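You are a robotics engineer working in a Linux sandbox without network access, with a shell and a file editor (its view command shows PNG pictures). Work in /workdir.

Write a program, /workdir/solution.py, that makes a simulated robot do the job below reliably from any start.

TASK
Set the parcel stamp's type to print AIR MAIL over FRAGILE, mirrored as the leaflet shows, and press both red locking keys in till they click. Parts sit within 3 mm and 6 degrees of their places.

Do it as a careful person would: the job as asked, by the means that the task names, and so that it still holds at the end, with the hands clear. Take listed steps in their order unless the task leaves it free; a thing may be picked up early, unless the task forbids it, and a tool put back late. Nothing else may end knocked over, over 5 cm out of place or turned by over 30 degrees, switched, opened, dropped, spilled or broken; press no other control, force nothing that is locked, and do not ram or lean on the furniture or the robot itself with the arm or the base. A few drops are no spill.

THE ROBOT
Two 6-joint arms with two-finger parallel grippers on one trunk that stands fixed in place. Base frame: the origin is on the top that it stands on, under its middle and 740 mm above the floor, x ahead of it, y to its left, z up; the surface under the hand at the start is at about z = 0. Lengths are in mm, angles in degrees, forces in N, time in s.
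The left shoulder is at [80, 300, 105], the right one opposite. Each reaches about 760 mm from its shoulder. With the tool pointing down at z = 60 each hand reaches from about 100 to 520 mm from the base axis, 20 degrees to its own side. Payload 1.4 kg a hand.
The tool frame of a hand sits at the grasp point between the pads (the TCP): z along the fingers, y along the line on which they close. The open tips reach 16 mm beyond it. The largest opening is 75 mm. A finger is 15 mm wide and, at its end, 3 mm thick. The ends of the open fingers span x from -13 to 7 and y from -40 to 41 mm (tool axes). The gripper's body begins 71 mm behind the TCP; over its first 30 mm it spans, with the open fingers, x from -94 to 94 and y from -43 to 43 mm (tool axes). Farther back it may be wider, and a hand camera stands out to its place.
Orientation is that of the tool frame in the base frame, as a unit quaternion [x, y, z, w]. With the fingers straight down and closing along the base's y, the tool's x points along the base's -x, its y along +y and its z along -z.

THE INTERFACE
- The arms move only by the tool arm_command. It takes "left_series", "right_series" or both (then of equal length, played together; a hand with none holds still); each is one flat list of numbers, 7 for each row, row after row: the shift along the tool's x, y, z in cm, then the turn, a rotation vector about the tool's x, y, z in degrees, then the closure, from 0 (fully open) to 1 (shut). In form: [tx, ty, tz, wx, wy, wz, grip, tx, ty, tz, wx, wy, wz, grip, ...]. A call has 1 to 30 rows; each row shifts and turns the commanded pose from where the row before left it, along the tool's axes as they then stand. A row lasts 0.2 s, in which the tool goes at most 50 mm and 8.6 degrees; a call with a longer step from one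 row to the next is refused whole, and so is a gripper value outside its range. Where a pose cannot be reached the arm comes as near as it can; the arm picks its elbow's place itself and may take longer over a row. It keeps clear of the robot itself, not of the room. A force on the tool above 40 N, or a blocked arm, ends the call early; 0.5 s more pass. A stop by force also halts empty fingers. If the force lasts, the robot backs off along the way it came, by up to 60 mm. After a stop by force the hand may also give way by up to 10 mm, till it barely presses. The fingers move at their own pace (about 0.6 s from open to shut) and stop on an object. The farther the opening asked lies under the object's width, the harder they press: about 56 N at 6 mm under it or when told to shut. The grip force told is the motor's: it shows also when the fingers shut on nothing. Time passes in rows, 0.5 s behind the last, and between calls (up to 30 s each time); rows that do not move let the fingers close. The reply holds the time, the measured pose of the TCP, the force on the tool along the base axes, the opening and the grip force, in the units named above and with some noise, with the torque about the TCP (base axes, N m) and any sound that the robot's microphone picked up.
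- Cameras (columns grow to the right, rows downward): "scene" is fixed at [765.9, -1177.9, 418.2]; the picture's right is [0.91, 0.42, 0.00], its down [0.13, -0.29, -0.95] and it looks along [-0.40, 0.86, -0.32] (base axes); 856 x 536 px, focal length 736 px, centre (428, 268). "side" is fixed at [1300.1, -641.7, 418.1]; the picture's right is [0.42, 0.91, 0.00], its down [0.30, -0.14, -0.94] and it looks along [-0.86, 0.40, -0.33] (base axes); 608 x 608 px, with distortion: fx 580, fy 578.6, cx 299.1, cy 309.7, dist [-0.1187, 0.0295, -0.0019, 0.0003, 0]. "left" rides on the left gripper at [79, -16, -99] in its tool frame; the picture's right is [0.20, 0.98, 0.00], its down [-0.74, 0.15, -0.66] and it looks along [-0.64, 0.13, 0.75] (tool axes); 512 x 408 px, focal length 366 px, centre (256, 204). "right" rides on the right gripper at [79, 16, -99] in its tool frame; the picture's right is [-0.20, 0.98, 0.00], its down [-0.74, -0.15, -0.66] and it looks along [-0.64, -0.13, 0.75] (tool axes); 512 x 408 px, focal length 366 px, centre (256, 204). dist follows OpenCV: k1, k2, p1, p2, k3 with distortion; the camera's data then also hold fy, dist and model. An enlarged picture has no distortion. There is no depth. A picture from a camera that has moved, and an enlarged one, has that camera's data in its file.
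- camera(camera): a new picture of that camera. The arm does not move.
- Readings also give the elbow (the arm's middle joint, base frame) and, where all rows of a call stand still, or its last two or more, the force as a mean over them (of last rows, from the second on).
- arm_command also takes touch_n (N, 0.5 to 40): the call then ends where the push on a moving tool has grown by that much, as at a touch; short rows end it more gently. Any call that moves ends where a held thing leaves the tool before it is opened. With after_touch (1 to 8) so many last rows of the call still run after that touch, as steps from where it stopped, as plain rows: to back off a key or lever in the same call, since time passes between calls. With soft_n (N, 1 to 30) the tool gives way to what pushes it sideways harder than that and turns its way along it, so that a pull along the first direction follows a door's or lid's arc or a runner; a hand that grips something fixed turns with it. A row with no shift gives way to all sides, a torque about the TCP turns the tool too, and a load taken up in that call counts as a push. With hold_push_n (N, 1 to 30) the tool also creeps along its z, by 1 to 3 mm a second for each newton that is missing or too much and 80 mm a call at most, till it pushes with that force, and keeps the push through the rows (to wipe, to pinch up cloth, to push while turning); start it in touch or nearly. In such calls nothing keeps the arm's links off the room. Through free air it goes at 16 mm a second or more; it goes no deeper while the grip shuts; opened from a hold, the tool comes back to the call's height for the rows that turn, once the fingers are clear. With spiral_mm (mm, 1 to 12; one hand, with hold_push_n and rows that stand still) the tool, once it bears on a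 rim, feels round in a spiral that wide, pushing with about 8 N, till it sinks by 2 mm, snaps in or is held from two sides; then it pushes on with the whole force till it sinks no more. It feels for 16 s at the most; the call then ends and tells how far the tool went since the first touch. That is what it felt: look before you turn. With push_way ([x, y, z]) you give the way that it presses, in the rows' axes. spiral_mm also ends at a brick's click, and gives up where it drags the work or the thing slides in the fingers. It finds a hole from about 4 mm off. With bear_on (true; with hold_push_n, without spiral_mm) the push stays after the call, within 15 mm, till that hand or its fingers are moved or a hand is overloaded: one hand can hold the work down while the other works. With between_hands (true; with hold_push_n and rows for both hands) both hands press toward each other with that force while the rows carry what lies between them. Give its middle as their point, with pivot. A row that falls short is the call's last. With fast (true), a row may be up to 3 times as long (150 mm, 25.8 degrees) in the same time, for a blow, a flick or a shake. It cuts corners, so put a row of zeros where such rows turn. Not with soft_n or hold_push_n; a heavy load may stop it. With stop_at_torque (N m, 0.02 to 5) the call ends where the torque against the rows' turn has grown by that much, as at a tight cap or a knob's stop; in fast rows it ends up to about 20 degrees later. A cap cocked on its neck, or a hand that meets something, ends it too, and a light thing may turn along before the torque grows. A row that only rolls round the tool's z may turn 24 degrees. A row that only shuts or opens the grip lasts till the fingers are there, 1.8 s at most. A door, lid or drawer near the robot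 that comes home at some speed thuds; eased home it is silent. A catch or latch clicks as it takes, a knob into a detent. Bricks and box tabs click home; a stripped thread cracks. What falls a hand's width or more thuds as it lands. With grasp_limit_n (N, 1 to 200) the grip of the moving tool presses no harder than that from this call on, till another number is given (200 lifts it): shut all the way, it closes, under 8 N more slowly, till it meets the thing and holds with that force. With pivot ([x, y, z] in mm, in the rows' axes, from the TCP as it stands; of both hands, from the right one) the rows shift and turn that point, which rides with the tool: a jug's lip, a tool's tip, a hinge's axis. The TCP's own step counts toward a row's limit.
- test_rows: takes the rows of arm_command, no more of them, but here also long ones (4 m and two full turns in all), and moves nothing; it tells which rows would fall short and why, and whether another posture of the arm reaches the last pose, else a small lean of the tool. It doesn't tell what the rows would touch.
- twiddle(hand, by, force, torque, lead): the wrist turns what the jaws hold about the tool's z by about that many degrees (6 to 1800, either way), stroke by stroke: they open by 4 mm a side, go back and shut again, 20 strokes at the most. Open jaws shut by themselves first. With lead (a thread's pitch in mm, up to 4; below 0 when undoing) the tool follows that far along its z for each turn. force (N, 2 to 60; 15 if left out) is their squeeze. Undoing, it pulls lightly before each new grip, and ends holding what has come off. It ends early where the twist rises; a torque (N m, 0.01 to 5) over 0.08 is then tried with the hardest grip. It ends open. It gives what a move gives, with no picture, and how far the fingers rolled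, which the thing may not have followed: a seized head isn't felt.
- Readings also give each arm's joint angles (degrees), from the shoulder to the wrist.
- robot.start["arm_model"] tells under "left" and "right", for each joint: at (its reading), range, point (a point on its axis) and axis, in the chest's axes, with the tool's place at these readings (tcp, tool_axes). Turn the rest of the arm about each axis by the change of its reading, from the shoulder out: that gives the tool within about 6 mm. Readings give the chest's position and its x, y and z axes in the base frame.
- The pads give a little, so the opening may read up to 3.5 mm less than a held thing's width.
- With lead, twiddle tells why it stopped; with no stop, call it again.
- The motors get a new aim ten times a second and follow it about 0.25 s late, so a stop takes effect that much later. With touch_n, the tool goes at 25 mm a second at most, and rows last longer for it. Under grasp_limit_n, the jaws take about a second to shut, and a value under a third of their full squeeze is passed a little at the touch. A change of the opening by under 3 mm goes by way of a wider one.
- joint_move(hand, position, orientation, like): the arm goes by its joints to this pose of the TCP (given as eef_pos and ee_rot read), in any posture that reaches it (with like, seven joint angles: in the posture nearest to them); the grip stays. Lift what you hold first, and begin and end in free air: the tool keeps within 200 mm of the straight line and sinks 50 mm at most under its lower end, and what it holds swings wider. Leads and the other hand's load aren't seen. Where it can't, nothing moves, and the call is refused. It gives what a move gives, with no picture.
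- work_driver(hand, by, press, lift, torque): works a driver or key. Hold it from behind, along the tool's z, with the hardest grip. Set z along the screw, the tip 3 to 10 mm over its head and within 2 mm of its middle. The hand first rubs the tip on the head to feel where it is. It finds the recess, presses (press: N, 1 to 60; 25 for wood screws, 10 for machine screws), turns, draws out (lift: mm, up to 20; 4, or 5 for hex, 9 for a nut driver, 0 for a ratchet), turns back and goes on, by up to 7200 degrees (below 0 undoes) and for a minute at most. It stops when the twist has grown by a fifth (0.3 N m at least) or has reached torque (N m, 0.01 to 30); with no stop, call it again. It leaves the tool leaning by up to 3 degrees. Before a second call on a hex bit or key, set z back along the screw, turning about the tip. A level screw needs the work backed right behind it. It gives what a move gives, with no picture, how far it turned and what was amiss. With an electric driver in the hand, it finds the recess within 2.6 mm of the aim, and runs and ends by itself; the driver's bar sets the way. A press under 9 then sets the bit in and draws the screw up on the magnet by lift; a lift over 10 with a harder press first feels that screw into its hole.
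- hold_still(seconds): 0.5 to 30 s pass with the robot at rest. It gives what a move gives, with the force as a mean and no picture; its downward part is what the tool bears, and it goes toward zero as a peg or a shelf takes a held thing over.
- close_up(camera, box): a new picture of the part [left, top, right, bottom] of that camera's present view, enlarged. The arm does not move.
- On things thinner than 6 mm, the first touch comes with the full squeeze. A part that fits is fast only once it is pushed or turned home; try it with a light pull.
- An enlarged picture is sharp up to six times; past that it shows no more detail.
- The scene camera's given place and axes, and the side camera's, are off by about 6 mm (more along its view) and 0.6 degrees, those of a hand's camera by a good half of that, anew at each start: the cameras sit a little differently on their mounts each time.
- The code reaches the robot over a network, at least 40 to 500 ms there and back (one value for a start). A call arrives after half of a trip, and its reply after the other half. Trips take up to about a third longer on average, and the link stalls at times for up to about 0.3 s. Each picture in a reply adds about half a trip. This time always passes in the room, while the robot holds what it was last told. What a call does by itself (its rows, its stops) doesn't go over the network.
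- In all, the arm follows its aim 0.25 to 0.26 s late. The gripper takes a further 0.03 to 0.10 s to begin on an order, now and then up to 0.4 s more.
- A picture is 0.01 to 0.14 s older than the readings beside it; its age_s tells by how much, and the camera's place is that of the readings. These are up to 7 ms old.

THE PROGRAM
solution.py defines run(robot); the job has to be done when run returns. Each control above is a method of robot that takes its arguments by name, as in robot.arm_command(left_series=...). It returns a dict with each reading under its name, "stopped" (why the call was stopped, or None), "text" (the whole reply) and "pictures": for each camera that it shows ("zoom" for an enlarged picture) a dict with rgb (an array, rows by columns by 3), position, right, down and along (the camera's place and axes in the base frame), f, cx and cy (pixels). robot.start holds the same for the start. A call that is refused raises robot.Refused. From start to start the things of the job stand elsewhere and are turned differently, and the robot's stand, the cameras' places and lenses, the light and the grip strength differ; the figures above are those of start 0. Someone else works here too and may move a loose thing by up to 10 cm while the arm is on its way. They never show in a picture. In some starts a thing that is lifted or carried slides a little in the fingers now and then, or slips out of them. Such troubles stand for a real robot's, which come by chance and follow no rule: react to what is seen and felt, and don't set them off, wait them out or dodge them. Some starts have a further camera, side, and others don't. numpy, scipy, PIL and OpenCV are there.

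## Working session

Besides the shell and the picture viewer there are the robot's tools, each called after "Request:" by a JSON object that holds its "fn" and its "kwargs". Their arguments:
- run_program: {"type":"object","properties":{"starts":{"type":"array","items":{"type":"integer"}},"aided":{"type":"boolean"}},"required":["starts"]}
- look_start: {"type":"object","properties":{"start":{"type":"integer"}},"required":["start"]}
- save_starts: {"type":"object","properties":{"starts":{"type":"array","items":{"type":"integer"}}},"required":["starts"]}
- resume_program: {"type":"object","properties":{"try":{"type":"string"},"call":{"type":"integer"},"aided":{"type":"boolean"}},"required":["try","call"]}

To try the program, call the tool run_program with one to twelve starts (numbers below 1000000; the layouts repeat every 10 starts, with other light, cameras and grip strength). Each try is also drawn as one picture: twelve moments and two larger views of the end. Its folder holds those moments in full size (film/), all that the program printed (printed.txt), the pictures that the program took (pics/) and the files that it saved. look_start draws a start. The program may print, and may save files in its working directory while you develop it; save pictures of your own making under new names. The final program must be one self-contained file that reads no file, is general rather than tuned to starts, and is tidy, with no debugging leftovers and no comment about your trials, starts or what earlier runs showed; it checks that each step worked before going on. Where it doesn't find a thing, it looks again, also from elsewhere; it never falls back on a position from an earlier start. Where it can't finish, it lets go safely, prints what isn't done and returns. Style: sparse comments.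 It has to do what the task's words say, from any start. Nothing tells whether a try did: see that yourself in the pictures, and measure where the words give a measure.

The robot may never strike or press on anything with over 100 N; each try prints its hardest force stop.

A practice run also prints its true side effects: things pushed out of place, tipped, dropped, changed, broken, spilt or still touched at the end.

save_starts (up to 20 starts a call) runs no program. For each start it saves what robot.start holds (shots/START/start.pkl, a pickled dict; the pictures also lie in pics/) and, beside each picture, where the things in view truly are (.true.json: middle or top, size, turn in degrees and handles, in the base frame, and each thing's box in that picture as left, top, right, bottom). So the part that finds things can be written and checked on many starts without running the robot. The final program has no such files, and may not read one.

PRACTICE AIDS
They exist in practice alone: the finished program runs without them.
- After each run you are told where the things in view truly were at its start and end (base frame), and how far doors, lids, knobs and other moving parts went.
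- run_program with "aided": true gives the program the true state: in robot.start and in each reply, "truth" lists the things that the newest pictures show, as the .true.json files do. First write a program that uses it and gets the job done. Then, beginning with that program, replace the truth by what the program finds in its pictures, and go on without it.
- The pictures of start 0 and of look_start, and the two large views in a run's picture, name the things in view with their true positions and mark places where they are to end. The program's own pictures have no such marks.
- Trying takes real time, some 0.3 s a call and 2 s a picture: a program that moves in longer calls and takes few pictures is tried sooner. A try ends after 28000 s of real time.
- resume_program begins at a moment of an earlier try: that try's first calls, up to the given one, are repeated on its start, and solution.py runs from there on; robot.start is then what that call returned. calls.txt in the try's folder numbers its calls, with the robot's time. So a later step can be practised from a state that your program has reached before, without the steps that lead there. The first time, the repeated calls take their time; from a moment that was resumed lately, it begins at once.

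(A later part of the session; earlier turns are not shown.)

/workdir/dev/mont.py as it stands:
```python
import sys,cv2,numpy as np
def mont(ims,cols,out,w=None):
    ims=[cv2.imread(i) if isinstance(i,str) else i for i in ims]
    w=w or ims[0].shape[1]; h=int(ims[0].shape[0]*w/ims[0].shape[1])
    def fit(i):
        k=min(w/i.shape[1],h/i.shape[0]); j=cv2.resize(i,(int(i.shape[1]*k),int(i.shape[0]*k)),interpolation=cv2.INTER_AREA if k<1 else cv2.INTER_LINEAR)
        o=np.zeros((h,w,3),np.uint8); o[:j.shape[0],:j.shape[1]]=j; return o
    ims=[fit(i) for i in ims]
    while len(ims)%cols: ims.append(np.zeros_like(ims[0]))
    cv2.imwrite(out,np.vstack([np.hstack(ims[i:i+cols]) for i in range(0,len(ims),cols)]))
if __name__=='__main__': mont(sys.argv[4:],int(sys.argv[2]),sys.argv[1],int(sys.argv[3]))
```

```bash
cd /workdir; cat src/p5_parts.py; cat dev/dbg.py dev/watch.py
```

```text
# ---------------------------------------------------------------- type blocks and keys

# A part's frame lies in the middle of its body: x along the row, y toward its letter's head, z out of its face.
KEY, BLANK = "key", "blank"
TYPE_SIZE, KEY_SIZE, LETTER_RISE = np.array([16., 20, 21]), np.array([14., 20, 20]), 2
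ANY_TILT = (8, 8, 5, 8, 8, 8)
HALO = .1  # a part's colour seems to reach this far beyond it
BEVEL, PLATE = [(-.3, 0), (0, -.3)], [(0, -.3), (-.35, .35)]  # profiles of edges
TYPE_FOOT, KEY_FOOT = [(-1, 0), (0, -1.5)], [(-1.4, 0), (0, -2.3)]
SPINE, BOWL = [(1, -1), (1, 1)], [(1, 1), (-.2, 1), (-.8, .78), (-1, .45), (-.8, .13), (-.2, -.05), (1, -.05)]
STROKES = {  # mirrored, as on the type; T, Y and P are spares
    "A": [[(-1.04, -1), (0, 1), (1.04, -1)], [(-.7, -.38), (.7, -.38)]],
    "E": [[(-.92, 1), (.92, 1), (.92, -1), (-.92, -1)], [(.92, 0), (-.5, 0)]],
    "F": [[(-.92, 1), (.92, 1), (.92, -1)], [(.92, 0), (-.5, 0)]],
    "G": [[(-.9, .52), (-.55, .87), (0, 1), (.55, .87), (.93, .45), (1.04, 0), (.93, -.45), (.55, -.87), (0, -1),
           (-.55, -.87), (-.95, -.5), (-.95, -.12), (-.1, -.12)]],
    "I": [[(0, -1), (0, 1)]],
    "L": [[(-.92, -1), (.92, -1), (.92, 1)]],
    "M": [[(1.16, -1), (1.16, 1), (0, -.4), (-1.16, 1), (-1.16, -1)]],
    "P": [SPINE, BOWL],
    "R": [SPINE, BOWL, [(0, -.05), (-1, -1)]],
    "T": [[(0, -1), (0, 1)], [(-1.1, 1), (1.1, 1)]],
    "Y": [[(0, -1), (0, 0)], [(-1.05, 1), (0, 0), (1.05, 1)]]}
LETTER_HALF, STROKE_WIDTH = np.array([4.5, 6.6]), 2


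def size_of(kind):
    return KEY_SIZE if kind == KEY else TYPE_SIZE


def face_corners(size, axis, side):
    return np.roll([(side, -1, -1), (side, 1, -1), (side, 1, 1), (side, -1, 1)], axis, 1) * size / 2


def facing_sides(size, eye, least=0.):
    return [(axis, side) for axis in range(3) for side in (-1, 1) if side * eye[axis] - size[axis] / 2 > least * norm(eye)]


def foot_of(size):
    return KEY_FOOT if size is KEY_SIZE else TYPE_FOOT


def cuboid_edges(size, lettered):
    profiles = {(2, -1): foot_of(size), (2, 1): PLATE if lettered else BEVEL}

    def edges(eye):
        wide, found = facing_sides(size, eye, .08 if size is KEY_SIZE else 0), []  # a key's gloss hides grazed faces
        for first, second in itertools.combinations(itertools.product(range(3), (-1, 1)), 2):
            (a, s), (b, t), shown = first, second, [first in wide, second in wide]
            if a == b or not any(shown):
                continue
            across = np.eye(3)[[a, b]] * [[s], [t]]
            corner = across.sum(0) * (size / 2 + HALO)
            sight = across @ (eye - corner) / norm(across @ (eye - corner))
            profile = np.array(profiles.get(second, BEVEL))
            outward = sight[::-1] * np.where(shown, -1, 1)
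            offset, bare = profile[(profile @ outward).argmax()], across[1 - shown.index(True)]
            if lettered and second == (2, 1) and shown[1]:
                if sight[0] < -.55:
                    continue  # the letter stands out over this edge
                offset, bare = ((-.3, 0), across[1]) if sight[0] > .15 else (offset, UNKNOWN)
            elif all(shown):
                if abs(sight).min() < .2 or second == (2, -1):
                    continue
                offset, bare = profile.mean(0), UNKNOWN
            along = np.eye(3)[3 - a - b] * (size / 2 - 1.5)
            found.append((corner + offset @ across - along, corner + offset @ across + along, bare))
        return np.array(found, float)
    return edges


def part_colours(view, white, sheen=False, shaded=False):
    """How much each pixel looks like a block's bare side, and like a key. Gloss and the stamp's shade tint them."""
    red, yellow, _ = view.tint(white)
    reddest = np.minimum(yellow + .02, .5 * yellow + .17) if shaded else .6 * yellow + .08
    tan = np.clip((yellow - .07) / .08, 0, 1) * np.clip((reddest - red) / .06, 0, 1)
    key = np.clip((red - abs(yellow) - .3) / .15, 0, 1)
    if sheen:
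        rim = cv2.blur(key, (int(view.f / 9),) * 2) > .03
        key = np.maximum(key, rim * np.clip((red - abs(yellow) - .12) / .08, 0, 1))
    return tan, key


def turned_faces(faces, turn):
    return {(int(abs(turn[axis]).argmax()), int(side * turn[axis].sum())) for axis, side in faces}


class Part:
    """A block or key. `kind` is None for a block that has shown no letter; `bare` holds the faces seen without one."""

    def __init__(self, kind, T):
        self.kind, self.T, self.bare = kind, T, set()
        self.setbacks = self.looks = 0

    @property
    def size(self):
        return size_of(self.kind)

    @property
    def place(self):
        return self.T[:3, 3]

    @property
    def bottom(self):
        return self.place[2] - abs(self.T[2, :3]) @ self.size / 2

    @property
    def yaw(self):
        """The heading of its level edges, modulo 90 degrees."""
        return heading(self.T[:, abs(self.T[2, :3]).argmin()])

    def at(self, T):
        return Part(self.kind, T)

    def box(self):
        return self.T, -self.size / 2, self.size / 2 + (0, 0, 0 if self.kind in (KEY, BLANK) else LETTER_RISE)

    def corners(self):
        return apply(self.T, corners(*self.box()[1:]))

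    def frames(self):
        """The poses in which the part is just the same."""
        return [self.T @ pose(rz(turn)) for turn in ((0, 180) if self.kind in (KEY, BLANK, "I") else (0,))]

    def unseen_faces(self):
        """The normals of the faces that may still bear a letter, the most upward first."""
        faces = [side * self.T[:3, axis] for axis in (1, 2) for side in (-1, 1) if (axis, side) not in self.bare]
        return np.array(sorted(faces, key=lambda normal: -normal[2])).reshape(-1, 3)

    def face_toward(self, way):
        """Takes that side for its face which looks most nearly this way."""
        turn = max((rx(roll).round() for roll in (0, 90, 180, 270)), key=lambda R: way @ self.T[:3, :3] @ R[:, 2])
        self.T, self.bare = self.T @ pose(turn), turned_faces(self.bare, turn)

    def adopt(self, reading):
        """Takes over a new reading, and keeps what is known of hidden faces if it lies as before."""
        turn = (reading.T[:3, :3].T @ self.T[:3, :3]).round()
        same = abs(turn[0, 0]) == 1 and norm(turn @ turn.T - np.eye(3)) < .1
        shown = turned_faces(reading.bare, turn)
        if reading.kind in (None, KEY) and same and (self.kind in (None, BLANK, KEY) or (2, 1) not in shown):
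            self.T, self.bare = reading.T @ pose(turn), self.bare | shown
        else:
            self.kind, self.T, self.bare = reading.kind, reading.T, reading.bare


def paint(canvas, uv, value):
    cv2.fillConvexPoly(canvas, (uv * 16).round().astype(np.int32), value, shift=4)


def colour_pattern(uv_of, shape, size, eye, lettered):
    """Weights that reward a part's colour on its bare faces and count it against the letter's face and the rim."""
    pattern = np.zeros(shape, np.float32)
    paint(pattern, cv2.convexHull(uv_of(corners(-size / 2 - 1.5, size / 2 + 1.5)).astype(np.float32))[:, 0], -.5)
    for face in facing_sides(size, eye):
        paint(pattern, uv_of(face_corners(size, *face)), -1 if lettered and face == (2, 1) else 2)
    return pattern


def resting_turns(is_key, leaning):
    """The ways in which a part may lie: its turn, whether a letter shows, and the headings to try."""
    if leaning:
        rests = [(turn(a), False) for turn in (rx, ry, lambda a: ry(90) @ rz(a)) for a in (20, 45, 70)]
        if not is_key:
            rests += [(turn(a), True) for turn in (rx, ry) for a in (20, 45, 70, 110)]
            rests += [(ry(90) @ rz(a), True) for a in (20, 45, 70, 110, 135, 160)]
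        return [(rest, lettered, np.arange(0, 360, 15)) for rest, lettered in rests]
    rests = [(np.eye(3), False, 180), (ry(90), False, 90 if is_key else 180)]
    if not is_key:
        rests += [(rx(90), False, 180), (np.eye(3), True, 180), (ry(90), True, 360), (rx(90), True, 360)]
    return [(rest, lettered, np.arange(0, period, 7.5)) for rest, lettered, period in rests]


def rough_poses(view, colour, seed, level, is_key, reach, leaning=False):
    """Poses (with whether a letter shows) of a part resting at some level near a point, by its colour alone."""
    size, fine, half = size_of(KEY if is_key else None), 1.7, 36
    middle = view.project(seed)
    seed = view.on_level(middle, level + 10)
    ratio, span = view.scale(seed) / fine, half + int(reach * fine)
    grid = middle + np.moveaxis(np.mgrid[-span:span + 1, -span:span + 1][::-1], 0, -1) * ratio
    patch = .5 + sample(cv2.GaussianBlur((colour - .5) * view.free, (0, 0), ratio / 2), grid)
    found = []
    for rest, lettered, turns in resting_turns(is_key, leaning):
        tries = []
        for turn in turns:
            T = pose(rz(turn) @ rest, seed)
            eye = apply(inv(T), view.eye)
            if lettered and (2, 1) not in facing_sides(size, eye):
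                continue
            pattern = colour_pattern(lambda points: half + (view.project(apply(T, points)) - middle) / ratio,
                                     (2 * half + 1,) * 2, size, eye, lettered)
            _, score, _, at = cv2.minMaxLoc(cv2.matchTemplate(patch, pattern, cv2.TM_CCORR) - float((pattern == 2).sum()))
            T[:3, 3] = view.on_level(middle + (np.array(at) + half - span) * ratio, level + abs(rest[2]) @ size / 2)
            tries.append((score, turn, T))
        tries.sort(key=lambda t: -t[0])
        others = [t for t in tries if abs(wrap(t[1] - tries[0][1], turns[1] * len(turns))) > 25]
        found += [(score, T, lettered) for score, _, T in tries[:1] + others[:1]]
    found.sort(key=lambda f: -f[0])
    return [(T, lettered) for score, T, lettered in found[:14] if score > max(0, .7 * found[0][0] - 30)]


def colour_match(view, colour, T, size, lettered):
    pattern = colour_pattern(lambda points: view.project(apply(T, points)), colour.shape, size,
                             apply(inv(T), view.eye), lettered) * view.free
    bare = (pattern == 2).sum()
    return ((pattern * colour).sum() - bare) / (bare + 15 * view.scale(T[:3, 3]) ** 2)


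def spill(view, colour, T, size):
    """How much of a part's colour lies in a ring around it."""
    points, px = apply(T, corners(-size / 2, size / 2)), view.scale(T[:3, 3])
    ring = (view.outline(points, 6 * px) - view.outline(points, 2 * px)) * view.free
    return (colour * ring).sum() / max(1, ring.sum())


def face_picture(view, T):
    """The brightness of a block's face at the letter's height, four pixels to the mm, x to the right and y up."""
    y, x = np.mgrid[9.5:-9.6:-.25, -7.5:7.6:.25]
    return sample(view.log[..., 1], view.project(apply(T, np.dstack([x, y, 0 * x + TYPE_SIZE[2] / 2 + LETTER_RISE / 2]))))


def fit_cuboid(view, colour, T, size, lettered, doubt=(8, 8, 5, .6, .6, 8), axes=np.eye(3)):
    px = view.scale(T[:3, 3])
    return Fit(view, T, cuboid_edges(size, lettered), [max(2.5, px * mm) for mm in (2.5, 1.6, 1.1, .8, .7)], 1.2,
               doubt, axes, max(1, .3 * px), cv2.GaussianBlur(colour, (0, 0), 1.5))


def read_letter(view, T):
    """The letter on a block's face and the block's pose with y toward the letter's head; None if unclear."""
    face = np.exp(face_picture(view, T))
    eye = apply(inv(T), view.eye) - (0, 0, TYPE_SIZE[2] / 2)
    sweep = np.clip(eye[:2] / max(eye[2], 1), -3, 3) * LETTER_RISE / 2
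    readings = []
    for letter, strokes in STROKES.items():
        for way in (1,) if letter == "I" else (1, -1):
            drawn = np.ones((71, 55), np.float32)
            for stroke, along in itertools.product(strokes, np.linspace(-1, 1, 5)):
                uv = (way * np.array(stroke) * LETTER_HALF + along * sweep) * (4, -4) + (27, 35)
                cv2.polylines(drawn, [(uv * 16).round().astype(np.int32)], False, 0, int(4 * STROKE_WIDTH), shift=4)
            match = cv2.matchTemplate(face, cv2.GaussianBlur(drawn, (0, 0), 1.2), cv2.TM_CCOEFF_NORMED).max()
            readings.append((match, letter, way))
    (best, letter, way), (second, _, _) = sorted(readings)[:-3:-1]
    ink, ground = np.percentile(face[8:-8, 8:-8], (8, 92))
    in_sight = view.sees(apply(T, face_corners(TYPE_SIZE * (.7, .8, 1), 2, 1))).all() and eye[2] > .35 * norm(eye)
    if in_sight and best > .78 and best - second > .05 and ink < .6 * ground:
        return letter, T @ pose(rz(90 - 90 * way))
    return None


def track_letter(view, colour, block):
    """The best fit of a lettered block that lies much as it did. This needs none of its sides in sight."""
    fits = [fit_cuboid(view, colour, shift(x, y) @ block.T, TYPE_SIZE, True)
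            for x, y in itertools.product(range(-10, 11, 5), repeat=2)]
    return max(fits, key=lambda fit: fit.quality() + max(0, colour_match(view, colour, fit.T, TYPE_SIZE, True))).T


def read_part(view, white, seed, level, is_key, expected, leaning=False):
    """The part that best explains a close-up near a point, or None. It takes less to confirm an expected one."""
    colour, size = part_colours(view, white, level < 30)[is_key], size_of(KEY if is_key else None)
    best, found = (.9 if expected else 1.15) + .2 * leaning, None
    poses = [(*rough, False) for rough in rough_poses(view, colour, seed, level, is_key, 12 if expected else 16, leaning)]
    if expected and expected.kind in STROKES and not leaning:
        poses.append((track_letter(view, colour, expected), True, True))
    for T, lettered, tracked in poses:
        fit = fit_cuboid(view, colour, T, size, lettered)
        if leaning:
            fit = fit_cuboid(view, colour, fit_cuboid(view, colour, T, size, lettered, ANY_TILT).T, size, lettered, ANY_TILT)
        elif fit.quality() < .8 and level > 3:  # it may rest on a rib or a rail
            tilted = fit_cuboid(view, colour, T, size, lettered, ANY_TILT)
            fit = tilted if tilted.quality() > max(.75, fit.quality() + .15) else fit
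        letter = read_letter(view, fit.T) if lettered else None
        match = colour_match(view, colour, fit.T, size, lettered)
        score = fit.quality() + (max(0, match) + .15 if tracked else match) + (.25 if letter else -.1 * lettered)
        if score > best and fit.seen.mean() > .6 and (letter or fit.quality() - spill(view, colour, fit.T, size) > .55):
            best, found = score, Part(*letter or (KEY if is_key else None, fit.T))
            for face in facing_sides(size, apply(inv(found.T), view.eye), .25):
                points = apply(found.T, face_corners(size - 4 * (1 - np.eye(3)[face[0]]), *face))
                points = np.vstack([points, (points + points.mean(0)) / 2, points.mean(0)])
                if (sample(colour * view.free, view.project(points)) > .5).mean() > .8:
                    found.bare.add(face)
    return found


def chamfer_signs(view, T, size):
    """Up to 1 for each strip of the foot's chamfer that shows both its edges, down to -1 for each that should."""
    (inset, _), (_, rise) = np.abs(foot_of(size))
    eye, signs = apply(inv(T), view.eye), 0
    t, s = np.mgrid[-.9:1.91:.1, -5.5:5.6:.25][..., None]
    for axis, side in itertools.product((0, 1), (-1, 1)):
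        out, along = side * np.eye(3)[axis], np.eye(3)[1 - axis]
        start, across = out * size / 2 + UP * (rise - size / 2), -inset * out - rise * UP
        width = (rise * out - inset * UP) @ (eye - start) / norm(eye - start) * view.scale(T[:3, 3])
        points = apply(T, start + t * across + s * along)
        free = view.sees(points).all(0)
        if width > 3.5 and free.mean() > .3:
            profile = sample(view.log, view.project(points))[:, free].mean(1)
            slope = norm(profile[2:] - profile[:-2], axis=1) / (.2 * width)
            peaks = maximum_filter1d(slope * (slope == maximum_filter1d(slope, 7)), 5)
            signs += np.clip((np.minimum(peaks[4:13], peaks[14:23]).max() - .016) / .008, -1, 1)
    return signs


def find_foot(view, white, part):
    """The pose of a key or a blank, rolled so that its chamfered foot lies where the picture shows it."""
    colour, px = part_colours(view, white, part.bottom < 30)[part.kind == KEY], view.scale(part.place)

    def merit(T):
        fit = Fit(view, T, cuboid_edges(part.size, False), [max(2.5, px * mm) for mm in (2, 1.4, 1, .7, .5)], 1.2,
                  (4, 4, 4, 1, 1, 3), near=max(.7, .15 * px), colour=cv2.GaussianBlur(colour, (0, 0), 1.5))
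        return fit.quality() + .085 * chamfer_signs(view, fit.T, part.size) + .03 * (T is part.T) + .03 * (T[2, 2] > .5)

    best = max([part.T] + [part.T @ pose(rx(roll)) for roll in (90, 180, 270)], key=merit)
    return fit_cuboid(view, colour, best, part.size, False).T


def fit_held(view, white, part):
    """The pose of a part between the fingers, in the tool's frame, and how well that explains the picture."""
    colour, lettered, best = part_colours(view, white)[part.kind == KEY], part.kind in STROKES, (0, part.T)
    axes = view.hand[:3, :3] @ ry(heading(-view.hand[2, 2::-2]))  # z the way in which it may have slid
    clear = copy.copy(view)
    clear.free = np.ones_like(view.free)
    clear.screen = Boxes([(view.hand @ shift(y=side * (view.opening / 2 + 5)), (-33, -5.3, -60), (7.3, 5.3, 17))
                          for side in (-1, 1)])
    for slide, pitch in sorted(itertools.product((0, -4, 4, -8, 8), (0, -16, 16)), key=np.count_nonzero):
        T = shift(*slide * axes[:, 2]) @ view.hand @ pose(ry(pitch) @ part.T[:3, :3], part.place * (1, 0, 1))
        fit = fit_cuboid(clear, colour, T, part.size, lettered, (.8, .5, 5, .3, 2, .3), axes)
        score = fit.quality() + colour_match(view, colour, fit.T, part.size, lettered)
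        if score > best[0] + .1:
            best = score, inv(view.hand) @ fit.T
        if score > 1.65:
            break
    return best[::-1]


import pickle,time
NOTES=open('notes.txt','w')
class Dbg:
    LOG=[]; tag=None; t0=0; truth={}
def note(*a):
    print(f'[{len(Dbg.LOG)} c{Dbg.calls} {time.process_time()-Dbg.t0:.0f}s]',*[np.round(x,2) if isinstance(x,(np.ndarray,float,np.floating)) else x for x in a],file=NOTES,flush=True)
class Spy:
    def __init__(s,robot): s.r=robot; s.start=robot.start; s.Refused=robot.Refused; Dbg.calls=0; Dbg.t0=time.process_time()
    def __getattr__(s,k):
        f=getattr(s.r,k)
        def g(**kw):
            Dbg.calls+=1; r=f(**kw)
            Dbg.text=r.get('text','')
            if r.get('truth'): Dbg.truth=r['truth']
            return r
        return g
_look=Arm.look
def _lk(s,box=None):
    v=_look(s,box); Dbg.LOG.append(dict(T=v.T,told=v.told,open=v.opening,tag=Dbg.tag,hand=v.hand,call=Dbg.calls)); return v
Arm.look=_lk
def pdesc(p):
    up=abs(p.T[2,:3]).argmax()
    return f"{p.kind}@{p.place.round().astype(int).tolist()} {'xyz'[up]}{'+' if p.T[2,up]>0 else '-'} yaw{heading(p.T[:,0 if up else 1]):.0f}"
def dump(sc,name='log.pkl'):
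    arm=sc.arm
    pickle.dump(dict(log=Dbg.LOG,white=sc.white,stamp=sc.stamp,leaflet=sc.leaflet,x=arm.calibration.x,mount=arm.calibration.mount,trays=sc.trays,green=sc.green,unseen=sc.unseen,parts=[(p.kind,p.T,p.bare) for p in sc.parts]),open(name,'wb'))
import io,base64,zlib
class _P(pickle.Pickler):
    def persistent_id(s,o):
        if isinstance(o,Spy): return 'robot'
        if isinstance(o,type) and o.__name__=='Refused': return 'Refused'
        if isinstance(o,type) and globals().get(o.__name__) is o and o.__module__==Spy.__module__: return o.__name__
        if isinstance(o,np.ndarray) and o.ndim==3 and o.shape[:2]==(408,512): return 'none'
def checkpoint(obj):
    f=io.BytesIO(); _P(f,4).dump((obj,Dbg.calls)); open(f'ck_{Dbg.calls:04d}.z','wb').write(zlib.compress(f.getvalue()))
def restore(robot):
    class U(pickle.Unpickler):
        def persistent_load(s,n): return robot if n=='robot' else robot.Refused if n=='Refused' else None if n=='none' else globals()[n]
    obj,Dbg.calls=U(io.BytesIO(zlib.decompress(base64.b64decode(STATE)))).load(); return obj
STATE=None
def watch(cls,name,fmt=None):
    f=getattr(cls,name)
    def g(s,*a,**k):
        try: r=f(s,*a,**k)
        except Setback as e: note('!',name,e); raise
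        x=fmt(s,r,*a,**k) if fmt else [r]
        if x: note(name,*x)
        return r
    setattr(cls,name,g)
watch(Scene,'reread',lambda s,r,p,*a,**k:(r,pdesc(p),round(p.bottom,1)))
watch(Scene,'lose',lambda s,r,p,*a:(pdesc(p),))
watch(Scene,'examine',lambda s,r,p,n=None:n is None and (r,pdesc(p)))
watch(Scene,'inspect',lambda s,r,p:r and (pdesc(p),sorted(p.bare)))
watch(Setter,'review',lambda s,r:(s.scene.stamp[:3,3].round(1),[len(r) for r in s.scene.rows],[pdesc(p) for p in s.scene.parts if s.scene.on_stamp(p.place)]))
watch(Setter,'tighten')
_push=Setter.push
def _pu(s,d):
    T=s.arm.T; c=Dbg.calls; _push(s,d); note('push',d,'went',(s.arm.T-T)[:3,3]@s.stamp[:3,:3],'calls',Dbg.calls-c,'F',(s.arm.force@s.stamp[:3,:3]).round())
Setter.push=_pu
def _pl(s,r,p,*a):
    g=r[0]
    return (p.kind,f'rank{r[1]} final={g.final} b{g.bonus:.2f} p{g.pitch:.0f}>{g.release:.0f} o{g.opening:.0f} e{g.ease:.1f} look{g.look}'+(f' LOOSE skew{g.skew:.0f} {ik(g.T).round()} {(g.rest-g.T)[:2,3].round()}' if g.loose else f' DRAG {wrap(heading(g.sweep)-heading(p.place-BASE)):.0f} L{norm(g.sweep):.0f} turn{wrap(heading(g.closing)-90-heading(p.place-BASE)):.0f} {ik(g.T).round()}' if isinstance(g,Drag) else ''))
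watch(Hand,'plan',_pl)
watch(Hand,'drag',lambda s,r,g,p:(pdesc(p),'r',round(norm((p.place-BASE)[:2]))))
Dbg.q=[0]
def _wrap(name,pick):
    f=globals()[name]
    def g(*a,**k):
        r=f(*a,**k); Dbg.q.append(pick(r)); return r
    globals()[name]=g
_wrap('fit_held',lambda r:r[1]); _wrap('fit_rails',lambda r:r.quality())
_fc=fit_cuboid
def fit_cuboid(*a,**k):
    r=_fc(*a,**k); Dbg.fits=getattr(Dbg,'fits',[])[-3:]+[r]; return r
watch(Hand,'check_hold',lambda s,q,*a:(Dbg.q[-1],s.arm.opening,s.scene.held.place.round(1),np.degrees(np.arcsin((s.arm.T@s.scene.held.T)[2,:3].clip(-1,1))).round()))
watch(Setter,'press',lambda s,h,T:(T[:2,3].round(1),'h',h,s.held_at()[:2,3].round(1),'F',s.arm.force[2]))
watch(Setter,'measure',lambda s,v,*a:(bool(v),Dbg.q[-1],apply(inv(Dbg.S0),s.stamp[:3,3]).round(1),heading(s.stamp[:,0]),'side%+.0f'%-(level(s.arm.T[:3,0])@s.stamp[:3,0])))
watch(Setter,'slide',lambda s,r,x:(x,s.held_at()[:3,3].round(1),'F',(s.arm.force@s.stamp[:3,:3]).round()))
def _sf(s,r,v,p):
    f=max(Dbg.fits,key=Fit.quality); return (p.kind,str(r),(apply(inv(s.stamp),f.T[:3,3])-p.place).round(1),'q',f.quality())
watch(Setter,'stands',_sf)
watch(Setter,'justify',lambda s,r,*a:(str(r),))
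watch(Setter,'sink',lambda s,r,d:None)
watch(Scene,'travel',lambda s,r,*a,**k:None)
watch(Hand,'put_down',lambda s,r,T:(pdesc(s.scene.parts[-1]),))
watch(Setter,'lock',lambda s,r,*a:(str(r),a,s.arm.force.round()))
watch(Job,'find',lambda s,r,k:(k,pdesc(r)))
watch(Job,'recover')
def _sv(s,r):
    Dbg.S0=s.scene.stamp; checkpoint(s); return [pdesc(p) for p in s.scene.parts]
watch(Job,'survey',_sv)
_step=Job.step
def _st(s,*a):
    try: return _step(s,*a)
    except s.troubles as e:
        note('!! SETBACK',e)
        if not isinstance(e,Setback): import traceback; note('BUG',traceback.format_exc()[-700:])
        raise
Job.step=_st
_note=Arm.note
def _nt(s,r):
    _note(s,r)
    if r.get('stopped'): note('STOP',r['stopped'][:110])
    for l in r.get('text','').splitlines():
        if not l.startswith(('head','left','right_','right joints','stop','chest','clock')) and l.strip() and 'pic' not in l and (l!=getattr(Dbg,'last',0) or 'heard' in l): note('TEXT',l[:150]); Dbg.last=l
Arm.note=_nt
_allows=Arm.allows
def _al(s,*a):
    r=_allows(s,*a)
    if not r: note('refused',Dbg.text[:260].replace('\n',' '))
    return r
Arm.allows=_al
_run=run
def run(robot):
    _init=Job.__init__
    def init(s,r): _init(s,r); Dbg.job=s
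    Job.__init__=init
    try: _run(Spy(robot))
    finally: dump(Dbg.job.scene); note('END'); print('END',[len(r) for r in Dbg.job.scene.rows],Dbg.job.locked,'clicks',Dbg.job.arm.clicks,'setbacks',open('notes.txt').read().count('SETBACK'))
```

```bash
cd /workdir/runs; for s in 100 102 103 104 107 108 109; do echo "== $s"; grep -E "SETBACK|STOP|BUG" 051_start$s/notes.txt | cut -c1-130 | awk '{k=$0; sub(/^\[[^]]*\]/,"",k); if(k==p){n++}else{if(n)print "   x"n; n=0; print}; p=k} END{if(n)print "   x"n}' | head -30; done
```

```text
== 100
[234 c991 134s] !! SETBACK the part is not where it was
[241 c1020 146s] !! SETBACK the fingers missed the part
[245 c1031 178s] !! SETBACK the part is out of reach
   x14
== 102
[175 c677 96s] !! SETBACK the part is not where it was
[240 c991 157s] !! SETBACK the part is out of reach
   x3
[259 c1076 339s] !! SETBACK the part does not lie as it seemed
== 103
[69 c185 29s] STOP stopped in row 13 (right hand): the held thing left the tool; the commanded pose is now the measured one
[69 c185 29s] !! SETBACK stopped in row 13 (right hand): the held thing left the tool; the commanded pose is now the measured one
[123 c410 60s] !! SETBACK the part is not where it was
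   x3
[209 c814 98s] STOP stopped in row 7 (right hand): the held thing left the tool; the commanded pose is now the measured one
[209 c814 98s] !! SETBACK stopped in row 7 (right hand): the held thing left the tool; the commanded pose is now the measured one
[253 c1018 151s] !! SETBACK the part is not where it was
== 104
[217 c881 120s] !! SETBACK the part is not where it was
   x2
[301 c1124 169s] !! SETBACK the part is out of reach
   x2
== 107
[161 c639 67s] STOP stopped in row 1 (right hand): the force on the tool passed its limit at 40 N (the readings are from after the
[161 c641 67s] !! SETBACK the fingers missed the part
[178 c692 83s] !! SETBACK no free way
== 108
[113 c321 61s] !! SETBACK the fingers missed the part
[127 c363 74s] !! SETBACK the part is not where it was
   x1
[202 c555 115s] !! SETBACK the search goes on too long
== 109
[194 c793 88s] STOP stopped in row 7 (right hand): the force on the tool passed its limit at 46 N (the readings are from after the
[194 c800 88s] STOP stopped in row 7 (right hand): the force on the tool passed its limit at 48 N (the readings are from after the
[194 c804 88s] STOP stopped in row 6 (right hand): the force on the tool passed its limit at 43 N (the readings are from after the
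[194 c804 88s] !! SETBACK the part does not go into the channel
[210 c860 96s] !! SETBACK the part is not where it was
```

```bash
cd /workdir/dev; cat lib.py ck.py t_p66.py multi.py; cat ../src/p1_geom.py ../src/p2_kin.py
```

```text
import glob,pickle,json,sys,time,os
for _f in sorted(glob.glob('/workdir/src/p[0-9]*.py')): exec(compile(open(_f).read(),_f,'exec'))
from util import load,dataset
from mont import mont
np.set_printoptions(precision=2,suppress=True,linewidth=170)
def rgb(v): return np.clip(np.exp(v.log)-10,0,255).astype(np.uint8)
def show(v,T,S,col=(0,255,0),im=None,k=1):
    im=cv2.resize(rgb(v),None,fx=k,fy=k,interpolation=cv2.INTER_CUBIC) if im is None else im
    for a,b,*_ in S:
        P=apply(T,[a,b])
        if ((P-v.eye)@v.T[:3,2]).min()<10: continue
        p,q=(v.project(P)+.5)*k-.5
        if max(abs(p).max(),abs(q).max())<1e4: cv2.line(im,tuple((p*16).astype(int)),tuple((q*16).astype(int)),col,1,cv2.LINE_AA,4)
    return im
def box_lines(sz):
    h=np.array(sz)/2; S=[]
    for i in range(3):
        for u in (-1,1):
            for v in (-1,1): S.append([np.roll([-1,u,v],i)*h,np.roll([1,u,v],i)*h])
    return np.array(S)
def out(ims,cols,w=None,name='a'): mont([np.ascontiguousarray(i[:,:,::-1]) for i in ims],cols,f'/workdir/v/{name}.png',w)
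def mask_hand(v,cal,grow=4):
    T=v.T@inv(cal.mount)
    for h in finger_hulls(v.opening)+[corners((-94,-43,-84),(7,43,-64))]: v.hide(apply(T,h),grow)
def fixedcam(f):
    p=np.array(load(f)['position']); return norm(p-BASE)>860 or p[2]>520
def loadrun(run):
    L=pickle.load(open(run+'/log.pkl','rb')); F=[f for f in sorted(glob.glob(run+'/pics/*.png'),key=lambda f:int(f.split('/')[-1].split('_')[0])) if '/000_' not in f and '_scene' not in f and abs(norm(load(f)['position'])-0)>0 and not fixedcam(f)]
    if len(F)==len(L['log'])+1: F=F[1:]
    assert len(F)==len(L['log']),(len(F),len(L['log']))
    for e,f in zip(L['log'],F): e['file']=f
    return L
def mkview(e,T=None):
    v=View(load(e['file']),e['open']); v.T=e['T'] if T is None else T; v.hand=v.T@inv(e['T'])@e['hand']
    for hull in finger_hulls(v.opening)+[corners((-94,-43,-84),(7,43,-64))]: v.hide(apply(v.hand,hull),3*v.f/366)
    return v
from lib import *
import zlib,io
class FakeRobot:
    class Refused(Exception): pass
def loadck(path):
    class U(pickle.Unpickler):
        def persistent_load(s,n): return FakeRobot if n=='robot' else FakeRobot.Refused if n=='Refused' else None if n=='none' else globals()[n]
    obj,calls=U(io.BytesIO(zlib.decompress(open(path,'rb').read()))).load(); return obj
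def pdesc(p):
    up=abs(p.T[2,:3]).argmax()
    return f"{p.kind}@{p.place.round().astype(int).tolist()} {'xyz'[up]}{'+' if p.T[2,up]>0 else '-'} yaw{heading(p.T[:,0 if up else 1]):.0f}"
from ck import *
import lib
job=loadck('../runs/049_start66/ck_0152.z'); L=pickle.load(open('../runs/049_start66/log.pkl','rb'))
sc,hand,arm=job.scene,job.hand,job.arm
Arm.allows=lambda *a:True
print([pdesc(p) for p in sc.parts])
sc.parts=[]
for k,T,b in L['parts']:
    p=Part(k,T); p.bare=b; sc.parts.append(p)
sc.unseen=L['unseen']; sc.trays=L['trays']
print([pdesc(p) for p in sc.parts], sc.unseen.sum(), len(sc.unseen))
print([(T[:2,3].round(),heading(T[:,0]),hi) for T,lo,hi in sc.trays], sc.stamp[:3,3])
part=[p for p in sc.parts if p.kind=='I'][0]; slot=sc.stamp@slot_of(1,4)
boxes=sc.obstacles(part)
print('floor',boxes.floor)
hand.table=cv2.convexHull(np.float32([*hand.table, *(part.place[:2] for part in sc.parts)]))[:, 0]
print(np.array(hand.free_spots(boxes,part.place)).round())
for g in carrying_grasps(part):
    if hand.rate(g,boxes,slot): print(g.pitch,g.ease,ik(g.T).round(), hand.resting_place(g,boxes,slot) is not None, sc.route(g.above(),g.opening) is not None)
import sys,glob,cv2
from mont import mont
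ims=[]
for arg in sys.argv[3:]:
    run,idx=arg.split('@')
    F=[f for f in sorted(glob.glob(f'/workdir/runs/*{run}/pics/*.png'),key=lambda f:int(f.split('/')[-1].split('_')[0])) if '/000_' not in f]
    for a in idx.split(','):
        for i in (range(int(a.split(':')[0]),int(a.split(':')[1])+1) if ':' in a else [int(a)]):
            im=cv2.imread(F[i-1]); cv2.putText(im,f'{run[-3:]}:{i}',(4,26),0,1,(0,0,255),2); ims.append(im)
mont(ims,int(sys.argv[1]),'/workdir/v/a.png',int(sys.argv[2]))
"""Sets a parcel stamp's type to AIR MAIL over FRAGILE and locks both rows, with the right arm."""
import contextlib
import copy
import itertools
import math
import re

import cv2
import numpy as np
from scipy.ndimage import maximum_filter1d
from scipy.optimize import differential_evolution, least_squares
from scipy.spatial.transform import Rotation

norm = np.linalg.norm
UP = np.array([0., 0, 1])


# ---------------------------------------------------------------- geometry

def rot(vector):
    return cv2.Rodrigues(np.radians(np.asarray(vector, float)))[0]


def rotvec(R):
    return np.degrees(Rotation.from_matrix(R[:3, :3]).as_rotvec())


def rx(a):
    c, s = math.cos(math.radians(a)), math.sin(math.radians(a))
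    return np.array([[1, 0, 0], [0, c, -s], [0, s, c]])


def ry(a):
    c, s = math.cos(math.radians(a)), math.sin(math.radians(a))
    return np.array([[c, 0, s], [0, 1, 0], [-s, 0, c]])


def rz(a):
    c, s = math.cos(math.radians(a)), math.sin(math.radians(a))
    return np.array([[c, -s, 0], [s, c, 0], [0, 0, 1]])


def pose(R=np.eye(3), p=(0, 0, 0)):
    T = np.eye(4)
    T[:3, :3], T[:3, 3] = R, p
    return T


def shift(x=0, y=0, z=0):
    return pose(p=(x, y, z))


def inv(T):
    return pose(T[:3, :3].T, -T[:3, :3].T @ T[:3, 3])


def apply(T, points):
    return np.asarray(points, float) @ T[:3, :3].T + T[:3, 3]


def gap(A, B):
    """Distance and angle between two poses."""
    return norm(A[:3, 3] - B[:3, 3]), norm(rotvec(A[:3, :3].T @ B[:3, :3]))


def heading(v):
    return math.degrees(math.atan2(v[1], v[0]))


def wrap(angle, period=360):
    return (angle + period / 2) % period - period / 2


def corners(lo, hi):
    return np.array(list(itertools.product(*zip(lo, hi))), float)


# ---------------------------------------------------------------- the right arm's build

BASE = np.array([60., -300, 105])
LOW = np.array([-148., -88, 26, -88, 2, -118])  # the elbow is straight at 13.8, and unsteady near that
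HIGH = np.array([173., 118, 175, 88, 178, 118])
DOWN = np.diag([-1., 1, -1])
UPPER_ARM, FOREARM, WRIST_DROP = 264, np.array([245., 0, 60]), 74
WRIST_TO_TCP = np.array([44, 0, 166.3])
FULL_OPENING = 75
PARKED = np.array([0., -25, 65, 84, 90, 0])


def chain(q):
    """The tool's pose, and a point on each joint's axis with that axis."""
    yaw = rz(q[0])
    shoulder = BASE + 20 * yaw[:, 0]
    elbow = shoulder + yaw @ ry(q[1])[:, 2] * UPPER_ARM
    knuckle = elbow + yaw @ ry(q[1] + q[2] - 90) @ FOREARM
    pitch = yaw @ ry(q[1] + q[2] + q[3] - 180)
    wrist = knuckle - WRIST_DROP * pitch[:, 2]
    R = pitch @ rx(90 - q[4]) @ rz(-q[5]) @ DOWN
    points = np.array([BASE, shoulder, elbow, knuckle, wrist, wrist])
    axes = np.array([yaw[:, 2], yaw[:, 1], yaw[:, 1], yaw[:, 1], -pitch[:, 0], R[:, 2]])
    return pose(R, wrist + R @ WRIST_TO_TCP), points, axes


def fk(q):
    return chain(q)[0]


def ik(T):
    """Joint angles for a pose; one out of reach gives angles out of range."""
    wrist = T[:3, 3] - T[:3, :3] @ WRIST_TO_TCP - BASE
    q0 = heading(wrist)
    R = rz(-q0) @ T[:3, :3] @ DOWN
    pitch = math.atan2(R[0, 2], R[2, 2])
    r = math.hypot(*wrist[:2]) - 20 + WRIST_DROP * math.sin(pitch)
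    z = wrist[2] + WRIST_DROP * math.cos(pitch)

    def angle(a, b, opposite):
        return math.degrees(math.acos(min(1, max(-1, (a * a + b * b - opposite ** 2) / (2 * a * b)))))

    span, forearm = math.hypot(r, z), math.hypot(*FOREARM)
    q1 = heading((z, r)) - angle(UPPER_ARM, span, forearm)
    q2 = 180 - angle(UPPER_ARM, forearm, span) + heading(FOREARM[::2])
    lean = math.degrees(math.asin(min(1, max(-1, R[1, 2]))))
    return np.array([q0, q1, q2, math.degrees(pitch) + 180 - q1 - q2, 90 + lean, -heading((R[1, 1], R[1, 0]))])


def polar(azimuth, radius, height, tilt=0, roll=0):
    """A tool pose about the arm's base; a positive tilt points the fingers outward."""
    turn = rz(azimuth)
    return pose(turn @ ry(-tilt) @ DOWN @ rz(roll), turn[:, 0] * radius + (*BASE[:2], height))


def finger_hulls(opening):
    tip = [(7, 0, 16), (7, 3, 16), (-4, 0, 16), (-4, 3, 16), (7, 0, -15), (7, 9, -15), (-33, 0, -15), (-33, 4, -15)]
    root = [(7, 0, -15), (7, 9, -15), (-33, 0, -15), (7, 0, -60), (7, 24, -45), (7, 27, -60),
            (-52, 0, -35), (-52, 12, -35), (-94, 0, -51), (-94, 25, -60)]
    return [(np.array(hull) + (0, opening / 2, 0)) * (1, side, 1) for hull in (tip, root) for side in (-1, 1)]
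```

```bash
cd /workdir/runs; awk '/^\[15[0-9] /,0' 051_start107/notes.txt | cut -c1-170 | head -60; ls 051_start107; sed -n '/^\[23[0-9] /,$p' 051_start100/notes.txt | cut -c1-150 | head -90
```

```text
[150 c590 63s] measure True 0.71 [ 1.3 -0.9  1.7] -45.51 side+1
[150 c590 63s] stands R True [-1.   0.6 -0.1] q 0.77
[150 c590 63s] find A A@[258, -377, 11] z+ yaw-102
[150 c591 63s] plan A rank0 final=True b0.08 p16>16 o36 e2.0 look9
[151 c594 64s] reread True A@[257, -381, 9] z+ yaw-102 -1.3
[153 c597 64s] plan A rank0 final=True b0.08 p16>16 o36 e2.0 look9
[154 c600 65s] reread True A@[257, -381, 10] z+ yaw-103 -0.4
[155 c606 65s] check_hold 1.81 18.9 [-1.2  0.5 18. ] [ 1. -0. 89.]
[156 c610 65s] check_hold 1.76 18.9 [-1.   0.6 18. ] [-1. -0. 88.]
[157 c611 65s] measure True 0.76 [ 0.6 -0.7  2. ] -45.31 side+1
[157 c616 65s] slide 15.9 [ 14.8 -20.8  14. ] F [-3. -2. -2.]
[157 c620 65s] press [ 15.9 -20. ] h 0.85 [ 15.4 -19.7] F 2.1
[157 c623 65s] push 11.4 went [10.98 -0.66 -0.13] calls 2 F [-4. -2.  4.]
[158 c626 66s] measure True 0.71 [ 0.9 -0.7  2. ] -45.38 side+1
[158 c626 66s] stands A True [-1.4  0.3  0.1] q 0.8
[158 c626 66s] find G G@[73, 72, 11] z+ yaw134
[158 c627 66s] plan G rank0 final=True b0.15 p24>24 o25 e1.5 look9
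[159 c630 66s] reread True G@[71, 68, 18] z+ yaw135 6.9
[160 c632 66s] plan G rank0 final=True b0.01 p32>32 o25 e1.5 look9
[161 c635 67s] reread True G@[69, 69, 18] z+ yaw135 7.0
[161 c639 67s] STOP stopped in row 1 (right hand): the force on the tool passed its limit at 40 N (the readings are from after the
[161 c641 67s] lose G@[69, 69, 18] z+ yaw135
[161 c641 67s] !! SETBACK the fingers missed the part
[161 c642 67s] recover None
[164 c649 70s] reread True None@[5, 109, 8] x- yaw133 0.0
[164 c649 70s] inspect None@[5, 109, 8] x- yaw133 [(0, -1), (1, -1)]
[165 c652 72s] reread True None@[4, 107, 8] x- yaw133 0.0
[165 c652 72s] inspect None@[4, 107, 8] x- yaw133 [(0, -1), (1, -1)]
[166 c655 74s] reread True None@[2, 109, 8] x- yaw133 0.0
[166 c655 74s] inspect None@[2, 109, 8] x- yaw133 [(0, -1), (1, -1)]
[167 c658 76s] reread True None@[1, 109, 8] x- yaw133 0.0
[167 c658 76s] inspect None@[1, 109, 8] x- yaw133 [(0, -1), (1, -1)]
[172 c672 79s] find G None@[13, 116, 8] x- yaw-137
[172 c673 81s] plan None rank1 final=False b0.00 p25>25 o36 e2.0 look9
[173 c676 81s] reread True None@[13, 107, 18] x- yaw-137 9.8
[174 c678 82s] plan None rank1 final=False b0.00 p10>10 o36 e2.0 look9
[175 c681 82s] reread True None@[13, 106, 19] x- yaw-138 10.0
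[176 c683 82s] plan None rank1 final=False b0.00 p10>10 o36 e2.0 look9
[177 c686 83s] reread True None@[14, 107, 18] x- yaw-137 10.1
[178 c692 83s] check_hold 1.75 22.0 [-2.5  1.1 19.7] [-89.   0.   0.]
[178 c692 83s] ! travel no free way
[178 c692 83s] ! put_down no free way
[178 c692 83s] !! SETBACK no free way
[178 c693 83s] ! travel no free way
[178 c693 83s] ! put_down no free way
[178 c693 83s] ! recover no free way
[178 c694 83s] ! travel no free way
[178 c694 83s] ! put_down no free way
[178 c694 83s] ! recover no free way
[178 c695 83s] ! travel no free way
[178 c695 83s] ! put_down no free way
[178 c695 83s] ! recover no free way
[178 c695 84s] ! travel no free way
[178 c695 84s] ! put_down no free way
[178 c695 84s] ! recover no free way
[178 c695 84s] ! travel no free way
[178 c695 84s] ! put_down no free way
[178 c695 84s] ! recover no free way
[178 c695 84s] ! travel no free way
[178 c695 84s] ! put_down no free way
calls.txt
ck_0141.z
film
film.png
log.pkl
notes.txt
pics
printed.txt
solution.py
[231 c974 126s] plan key rank3 final=False b0.50 p62>62 o45 e0.5 look9 DRAG -120 L60 turn16 [-18.  72.  31.  16.  75. -63.]
[232 c978 126s] reread True key@[740, -509, 15] z+ yaw64 4.3
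[232 c984 126s] drag key@[696, -549, 15] z+ yaw64 r 683
[232 c984 126s] find key key@[696, -549, 15] z+ yaw64
[232 c985 134s] plan key rank2 final=False b-1.00 p51>51 o34 e1.5 look20 LOOSE skew11 [-24.  66.  37.  26.  84.  11.] [-135.  -36.]
[233 c990 134s] reread False key@[696, -549, 15] z+ yaw64 4.3
[233 c990 134s] lose key@[696, -549, 15] z+ yaw64
[234 c991 134s] !! SETBACK the part is not where it was
[234 c992 134s] recover None
[236 c996 135s] find key key@[736, -524, 7] x- yaw146
[236 c997 140s] plan key rank3 final=False b1.00 p68>68 o45 e1.5 look9 DRAG -120 L60 turn14 [-24.  70.  42.   2.  72.  47.]
[237 c1001 140s] reread True key@[733, -519, 11] x- yaw-33 4.0
[238 c1003 143s] plan key rank2 final=False b-1.83 p55>55 o29 e0.3 look30 LOOSE skew26 [-21.  73.  29.  24.  83.  27.] [  0. 140.]
[239 c1007 143s] reread True key@[733, -520, 11] x- yaw-34 4.1
[240 c1009 146s] plan key rank2 final=False b-1.83 p55>55 o29 e0.2 look30 LOOSE skew26 [-22.  73.  28.  25.  83.  27.] [  0. 140.]
[241 c1013 146s] reread True key@[733, -520, 12] x- yaw-34 4.8
[241 c1020 146s] lose key@[733, -520, 12] x- yaw-34
[241 c1020 146s] !! SETBACK the fingers missed the part
[241 c1021 146s] recover None
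[243 c1025 146s] find key key@[763, -507, 7] x- yaw164
[243 c1026 161s] plan key rank4 final=False b0.29 p74>74 o69 e0.3 look45 DRAG -120 L60 turn22 [-24.  78.  27.   3.  62.  46.]
[244 c1030 162s] reread True key@[754, -503, 11] x- yaw-15 3.7
[245 c1031 178s] ! plan the part is out of reach
[245 c1031 178s] !! SETBACK the part is out of reach
[245 c1032 178s] recover None
[245 c1032 178s] find key key@[754, -503, 11] x- yaw-15
[246 c1035 179s] reread True key@[760, -504, 7] x- yaw-15 0.0
[246 c1035 179s] examine True key@[760, -504, 7] x- yaw-15
[246 c1035 194s] ! plan the part is out of reach
[246 c1035 194s] !! SETBACK the part is out of reach
[246 c1035 194s] recover None
[246 c1035 194s] find key key@[760, -504, 7] x- yaw-15
[247 c1038 195s] reread True key@[760, -505, 7] x- yaw-15 0.0
[247 c1038 195s] examine True key@[760, -505, 7] x- yaw-15
[247 c1038 210s] ! plan the part is out of reach
[247 c1038 210s] !! SETBACK the part is out of reach
[247 c1038 210s] recover None
[247 c1038 210s] find key key@[760, -505, 7] x- yaw-15
[248 c1041 211s] reread True key@[758, -503, 7] x- yaw-15 0.0
[248 c1041 211s] examine True key@[758, -503, 7] x- yaw-15
[248 c1041 226s] ! plan the part is out of reach
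[248 c1041 226s] !! SETBACK the part is out of reach
[248 c1041 226s] recover None
[248 c1041 226s] find key key@[758, -503, 7] x- yaw-15
[249 c1044 227s] reread True key@[759, -504, 7] x- yaw-15 0.0
[249 c1044 227s] examine True key@[759, -504, 7] x- yaw-15
[249 c1044 242s] ! plan the part is out of reach
[249 c1044 242s] !! SETBACK the part is out of reach
[249 c1044 242s] recover None
[249 c1044 242s] find key key@[759, -504, 7] x- yaw-15
[250 c1047 243s] reread True key@[758, -509, 7] x- yaw-16 0.0
[250 c1047 243s] examine True key@[758, -509, 7] x- yaw-16
[250 c1048 258s] plan key rank4 final=False b0.40 p73>73 o75 e0.5 look45 DRAG -120 L60 turn23 [-24.  78.  28.   4.  61.  46.]
[251 c1052 258s] reread True key@[753, -504, 11] x- yaw-15 3.6
[252 c1053 275s] ! plan the part is out of reach
[252 c1053 275s] !! SETBACK the part is out of reach
[252 c1054 275s] recover None
[252 c1054 275s] find key key@[753, -504, 11] x- yaw-15
[253 c1057 275s] reread True key@[759, -506, 7] x- yaw-15 0.0
[253 c1057 275s] examine True key@[759, -506, 7] x- yaw-15
[253 c1057 290s] ! plan the part is out of reach
[253 c1057 290s] !! SETBACK the part is out of reach
[253 c1058 290s] recover None
[253 c1058 290s] find key key@[759, -506, 7] x- yaw-15
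[254 c1061 291s] reread True key@[758, -507, 7] x- yaw-15 0.0
[254 c1061 291s] examine True key@[758, -507, 7] x- yaw-15
[254 c1061 307s] ! plan the part is out of reach
[254 c1061 307s] !! SETBACK the part is out of reach
[254 c1061 307s] recover None
[254 c1061 307s] find key key@[758, -507, 7] x- yaw-15
[255 c1064 307s] reread True key@[757, -506, 7] x- yaw-15 0.0
[255 c1064 307s] examine True key@[757, -506, 7] x- yaw-15
[255 c1064 322s] ! plan the part is out of reach
[255 c1064 322s] !! SETBACK the part is out of reach
[255 c1064 322s] recover None
[255 c1064 322s] find key key@[757, -506, 7] x- yaw-15
[256 c1067 323s] reread True key@[759, -503, 7] x- yaw-15 0.0
[256 c1067 323s] examine True key@[759, -503, 7] x- yaw-15
[256 c1067 338s] ! plan the part is out of reach
[256 c1067 338s] !! SETBACK the part is out of reach
[256 c1067 338s] recover None
[256 c1067 338s] find key key@[759, -503, 7] x- yaw-15
[257 c1070 339s] reread True key@[758, -504, 7] x- yaw-15 0.0
[257 c1070 339s] examine True key@[758, -504, 7] x- yaw-15
[257 c1070 354s] ! plan the part is out of reach
[257 c1070 354s] !! SETBACK the part is out of reach
[257 c1070 354s] recover None
[257 c1070 354s] find key key@[758, -504, 7] x- yaw-15
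[258 c1073 355s] reread True key@[758, -506, 7] x- yaw-16 0.0
[258 c1073 355s] examine True key@[758, -506, 7] x- yaw-16
```

```bash
cd /workdir/dev; python3 multi.py 3 520 051_start107@159:163,178; sed -n '/^\[259 /,$p' ../runs/051_start100/notes.txt | cut -c1-150 | grep -v -E "recover|examine" | head -50
```

```text
[259 c1076 370s] reread True key@[758, -505, 7] x- yaw-15 0.0
[259 c1076 386s] ! plan the part is out of reach
[259 c1076 386s] !! SETBACK the part is out of reach
[259 c1076 386s] find key key@[758, -505, 7] x- yaw-15
[260 c1079 386s] reread True key@[761, -504, 7] x- yaw-16 0.0
[260 c1079 401s] ! plan the part is out of reach
[260 c1079 401s] !! SETBACK the part is out of reach
[260 c1080 401s] find key key@[761, -504, 7] x- yaw-16
[261 c1083 402s] reread True key@[759, -503, 7] x- yaw-15 0.0
[261 c1083 417s] ! plan the part is out of reach
[261 c1083 417s] !! SETBACK the part is out of reach
[261 c1083 417s] find key key@[759, -503, 7] x- yaw-15
[262 c1086 417s] reread True key@[759, -506, 7] x- yaw-16 0.0
[262 c1087 432s] plan key rank4 final=False b0.35 p74>74 o74 e0.3 look45 DRAG -120 L60 turn23 [-24.  78.  28.   3.  61.  46.]
[263 c1091 432s] reread True key@[754, -501, 11] x- yaw-15 3.5
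[264 c1093 436s] plan key rank3 final=False b0.00 p62>62 o45 e0.6 look20 DRAG -105 L60 turn4 [-20.  72.  32.  14.  83.  51.]
[265 c1097 436s] reread True key@[755, -502, 12] x- yaw-15 5.0
[266 c1099 439s] plan key rank3 final=False b0.00 p62>62 o45 e0.6 look9 DRAG -105 L60 turn4 [-20.  73.  29.  16.  83.  51.]
[267 c1103 439s] reread True key@[754, -503, 12] x- yaw-8 3.1
[267 c1110 439s] drag key@[722, -554, 12] x- yaw-8 r 710
[267 c1110 439s] find key key@[722, -554, 12] x- yaw-8
[268 c1114 440s] reread True key@[734, -552, 7] x- yaw-14 0.0
[268 c1115 447s] plan key rank3 final=False b1.00 p68>68 o45 e2.0 look9 DRAG -105 L60 turn4 [-25.  68.  47.  -3.  82.  67.]
[269 c1118 447s] reread True key@[729, -547, 11] x- yaw-13 4.1
[270 c1120 455s] plan key rank3 final=False b1.00 p68>68 o70 e2.0 look9 DRAG -135 L60 turn4 [-23.  66.  46.  -0.  84.  52.]
[271 c1124 456s] reread True key@[730, -547, 12] x- yaw-13 5.2
[272 c1126 463s] plan key rank3 final=False b1.00 p68>68 o70 e2.0 look9 DRAG -135 L60 turn4 [-23.  66.  46.   0.  84.  52.]
[273 c1130 463s] reread True key@[728, -547, 12] x- yaw-12 5.2
[273 c1135 463s] drag key@[673, -572, 12] x- yaw-12 r 671
[273 c1135 463s] find key key@[673, -572, 12] x- yaw-12
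[274 c1138 465s] reread True key@[680, -575, 7] x- yaw-10 0.0
[274 c1139 474s] plan key rank2 final=False b-0.31 p49>49 o37 e1.4 look30 LOOSE skew4 [-26.  68.  33.  30.  81.  -8.] [-140.    0.]
[275 c1143 475s] reread True key@[679, -569, 11] x- yaw-12 3.9
[276 c1145 485s] plan key rank2 final=False b-0.34 p49>49 o37 e1.7 look45 LOOSE skew2 [-25.  66.  36.  29.  81.  -8.] [-140.    0.]
[277 c1149 485s] reread True key@[679, -569, 12] x- yaw-12 5.0
[277 c1154 486s] check_hold 0.74 18.8 [ 0.9 -0.  18.1] [-89.   1.   0.]
[277 c1156 486s] check_hold 0.74 18.8 [ 0.9 -0.  18.1] [-90.   0.   0.]
[277 c1159 486s] put_down key@[543, -572, 7] x- yaw-13
[277 c1159 486s] find key key@[543, -572, 7] x- yaw-13
[278 c1162 487s] reread True key@[541, -572, 8] x- yaw-16 1.2
[278 c1163 487s] plan key rank1 final=False b0.00 p25>25 o36 e2.0 look9
[279 c1167 487s] reread True key@[542, -571, 9] x- yaw-16 1.5
[280 c1169 488s] plan key rank1 final=False b0.00 p25>25 o36 e2.0 look9
[281 c1173 488s] reread True key@[543, -570, 9] x- yaw-16 1.9
[282 c1179 488s] check_hold 1.81 18.6 [ 2.7  0.1 15.6] [-89.  -1.  -0.]
[283 c1182 488s] check_hold 1.71 18.6 [ 2.7  0.1 15.5] [-88.  -2.  -0.]
[283 c1185 488s] put_down key@[359, -464, 7] x- yaw-46
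[283 c1185 488s] find key key@[359, -464, 7] x- yaw-46
[284 c1188 489s] reread True key@[360, -465, 6] x- yaw-47 -1.3
[284 c1189 489s] plan key rank0 final=False b0.86 p36>-33 o36 e1.8 look9
```

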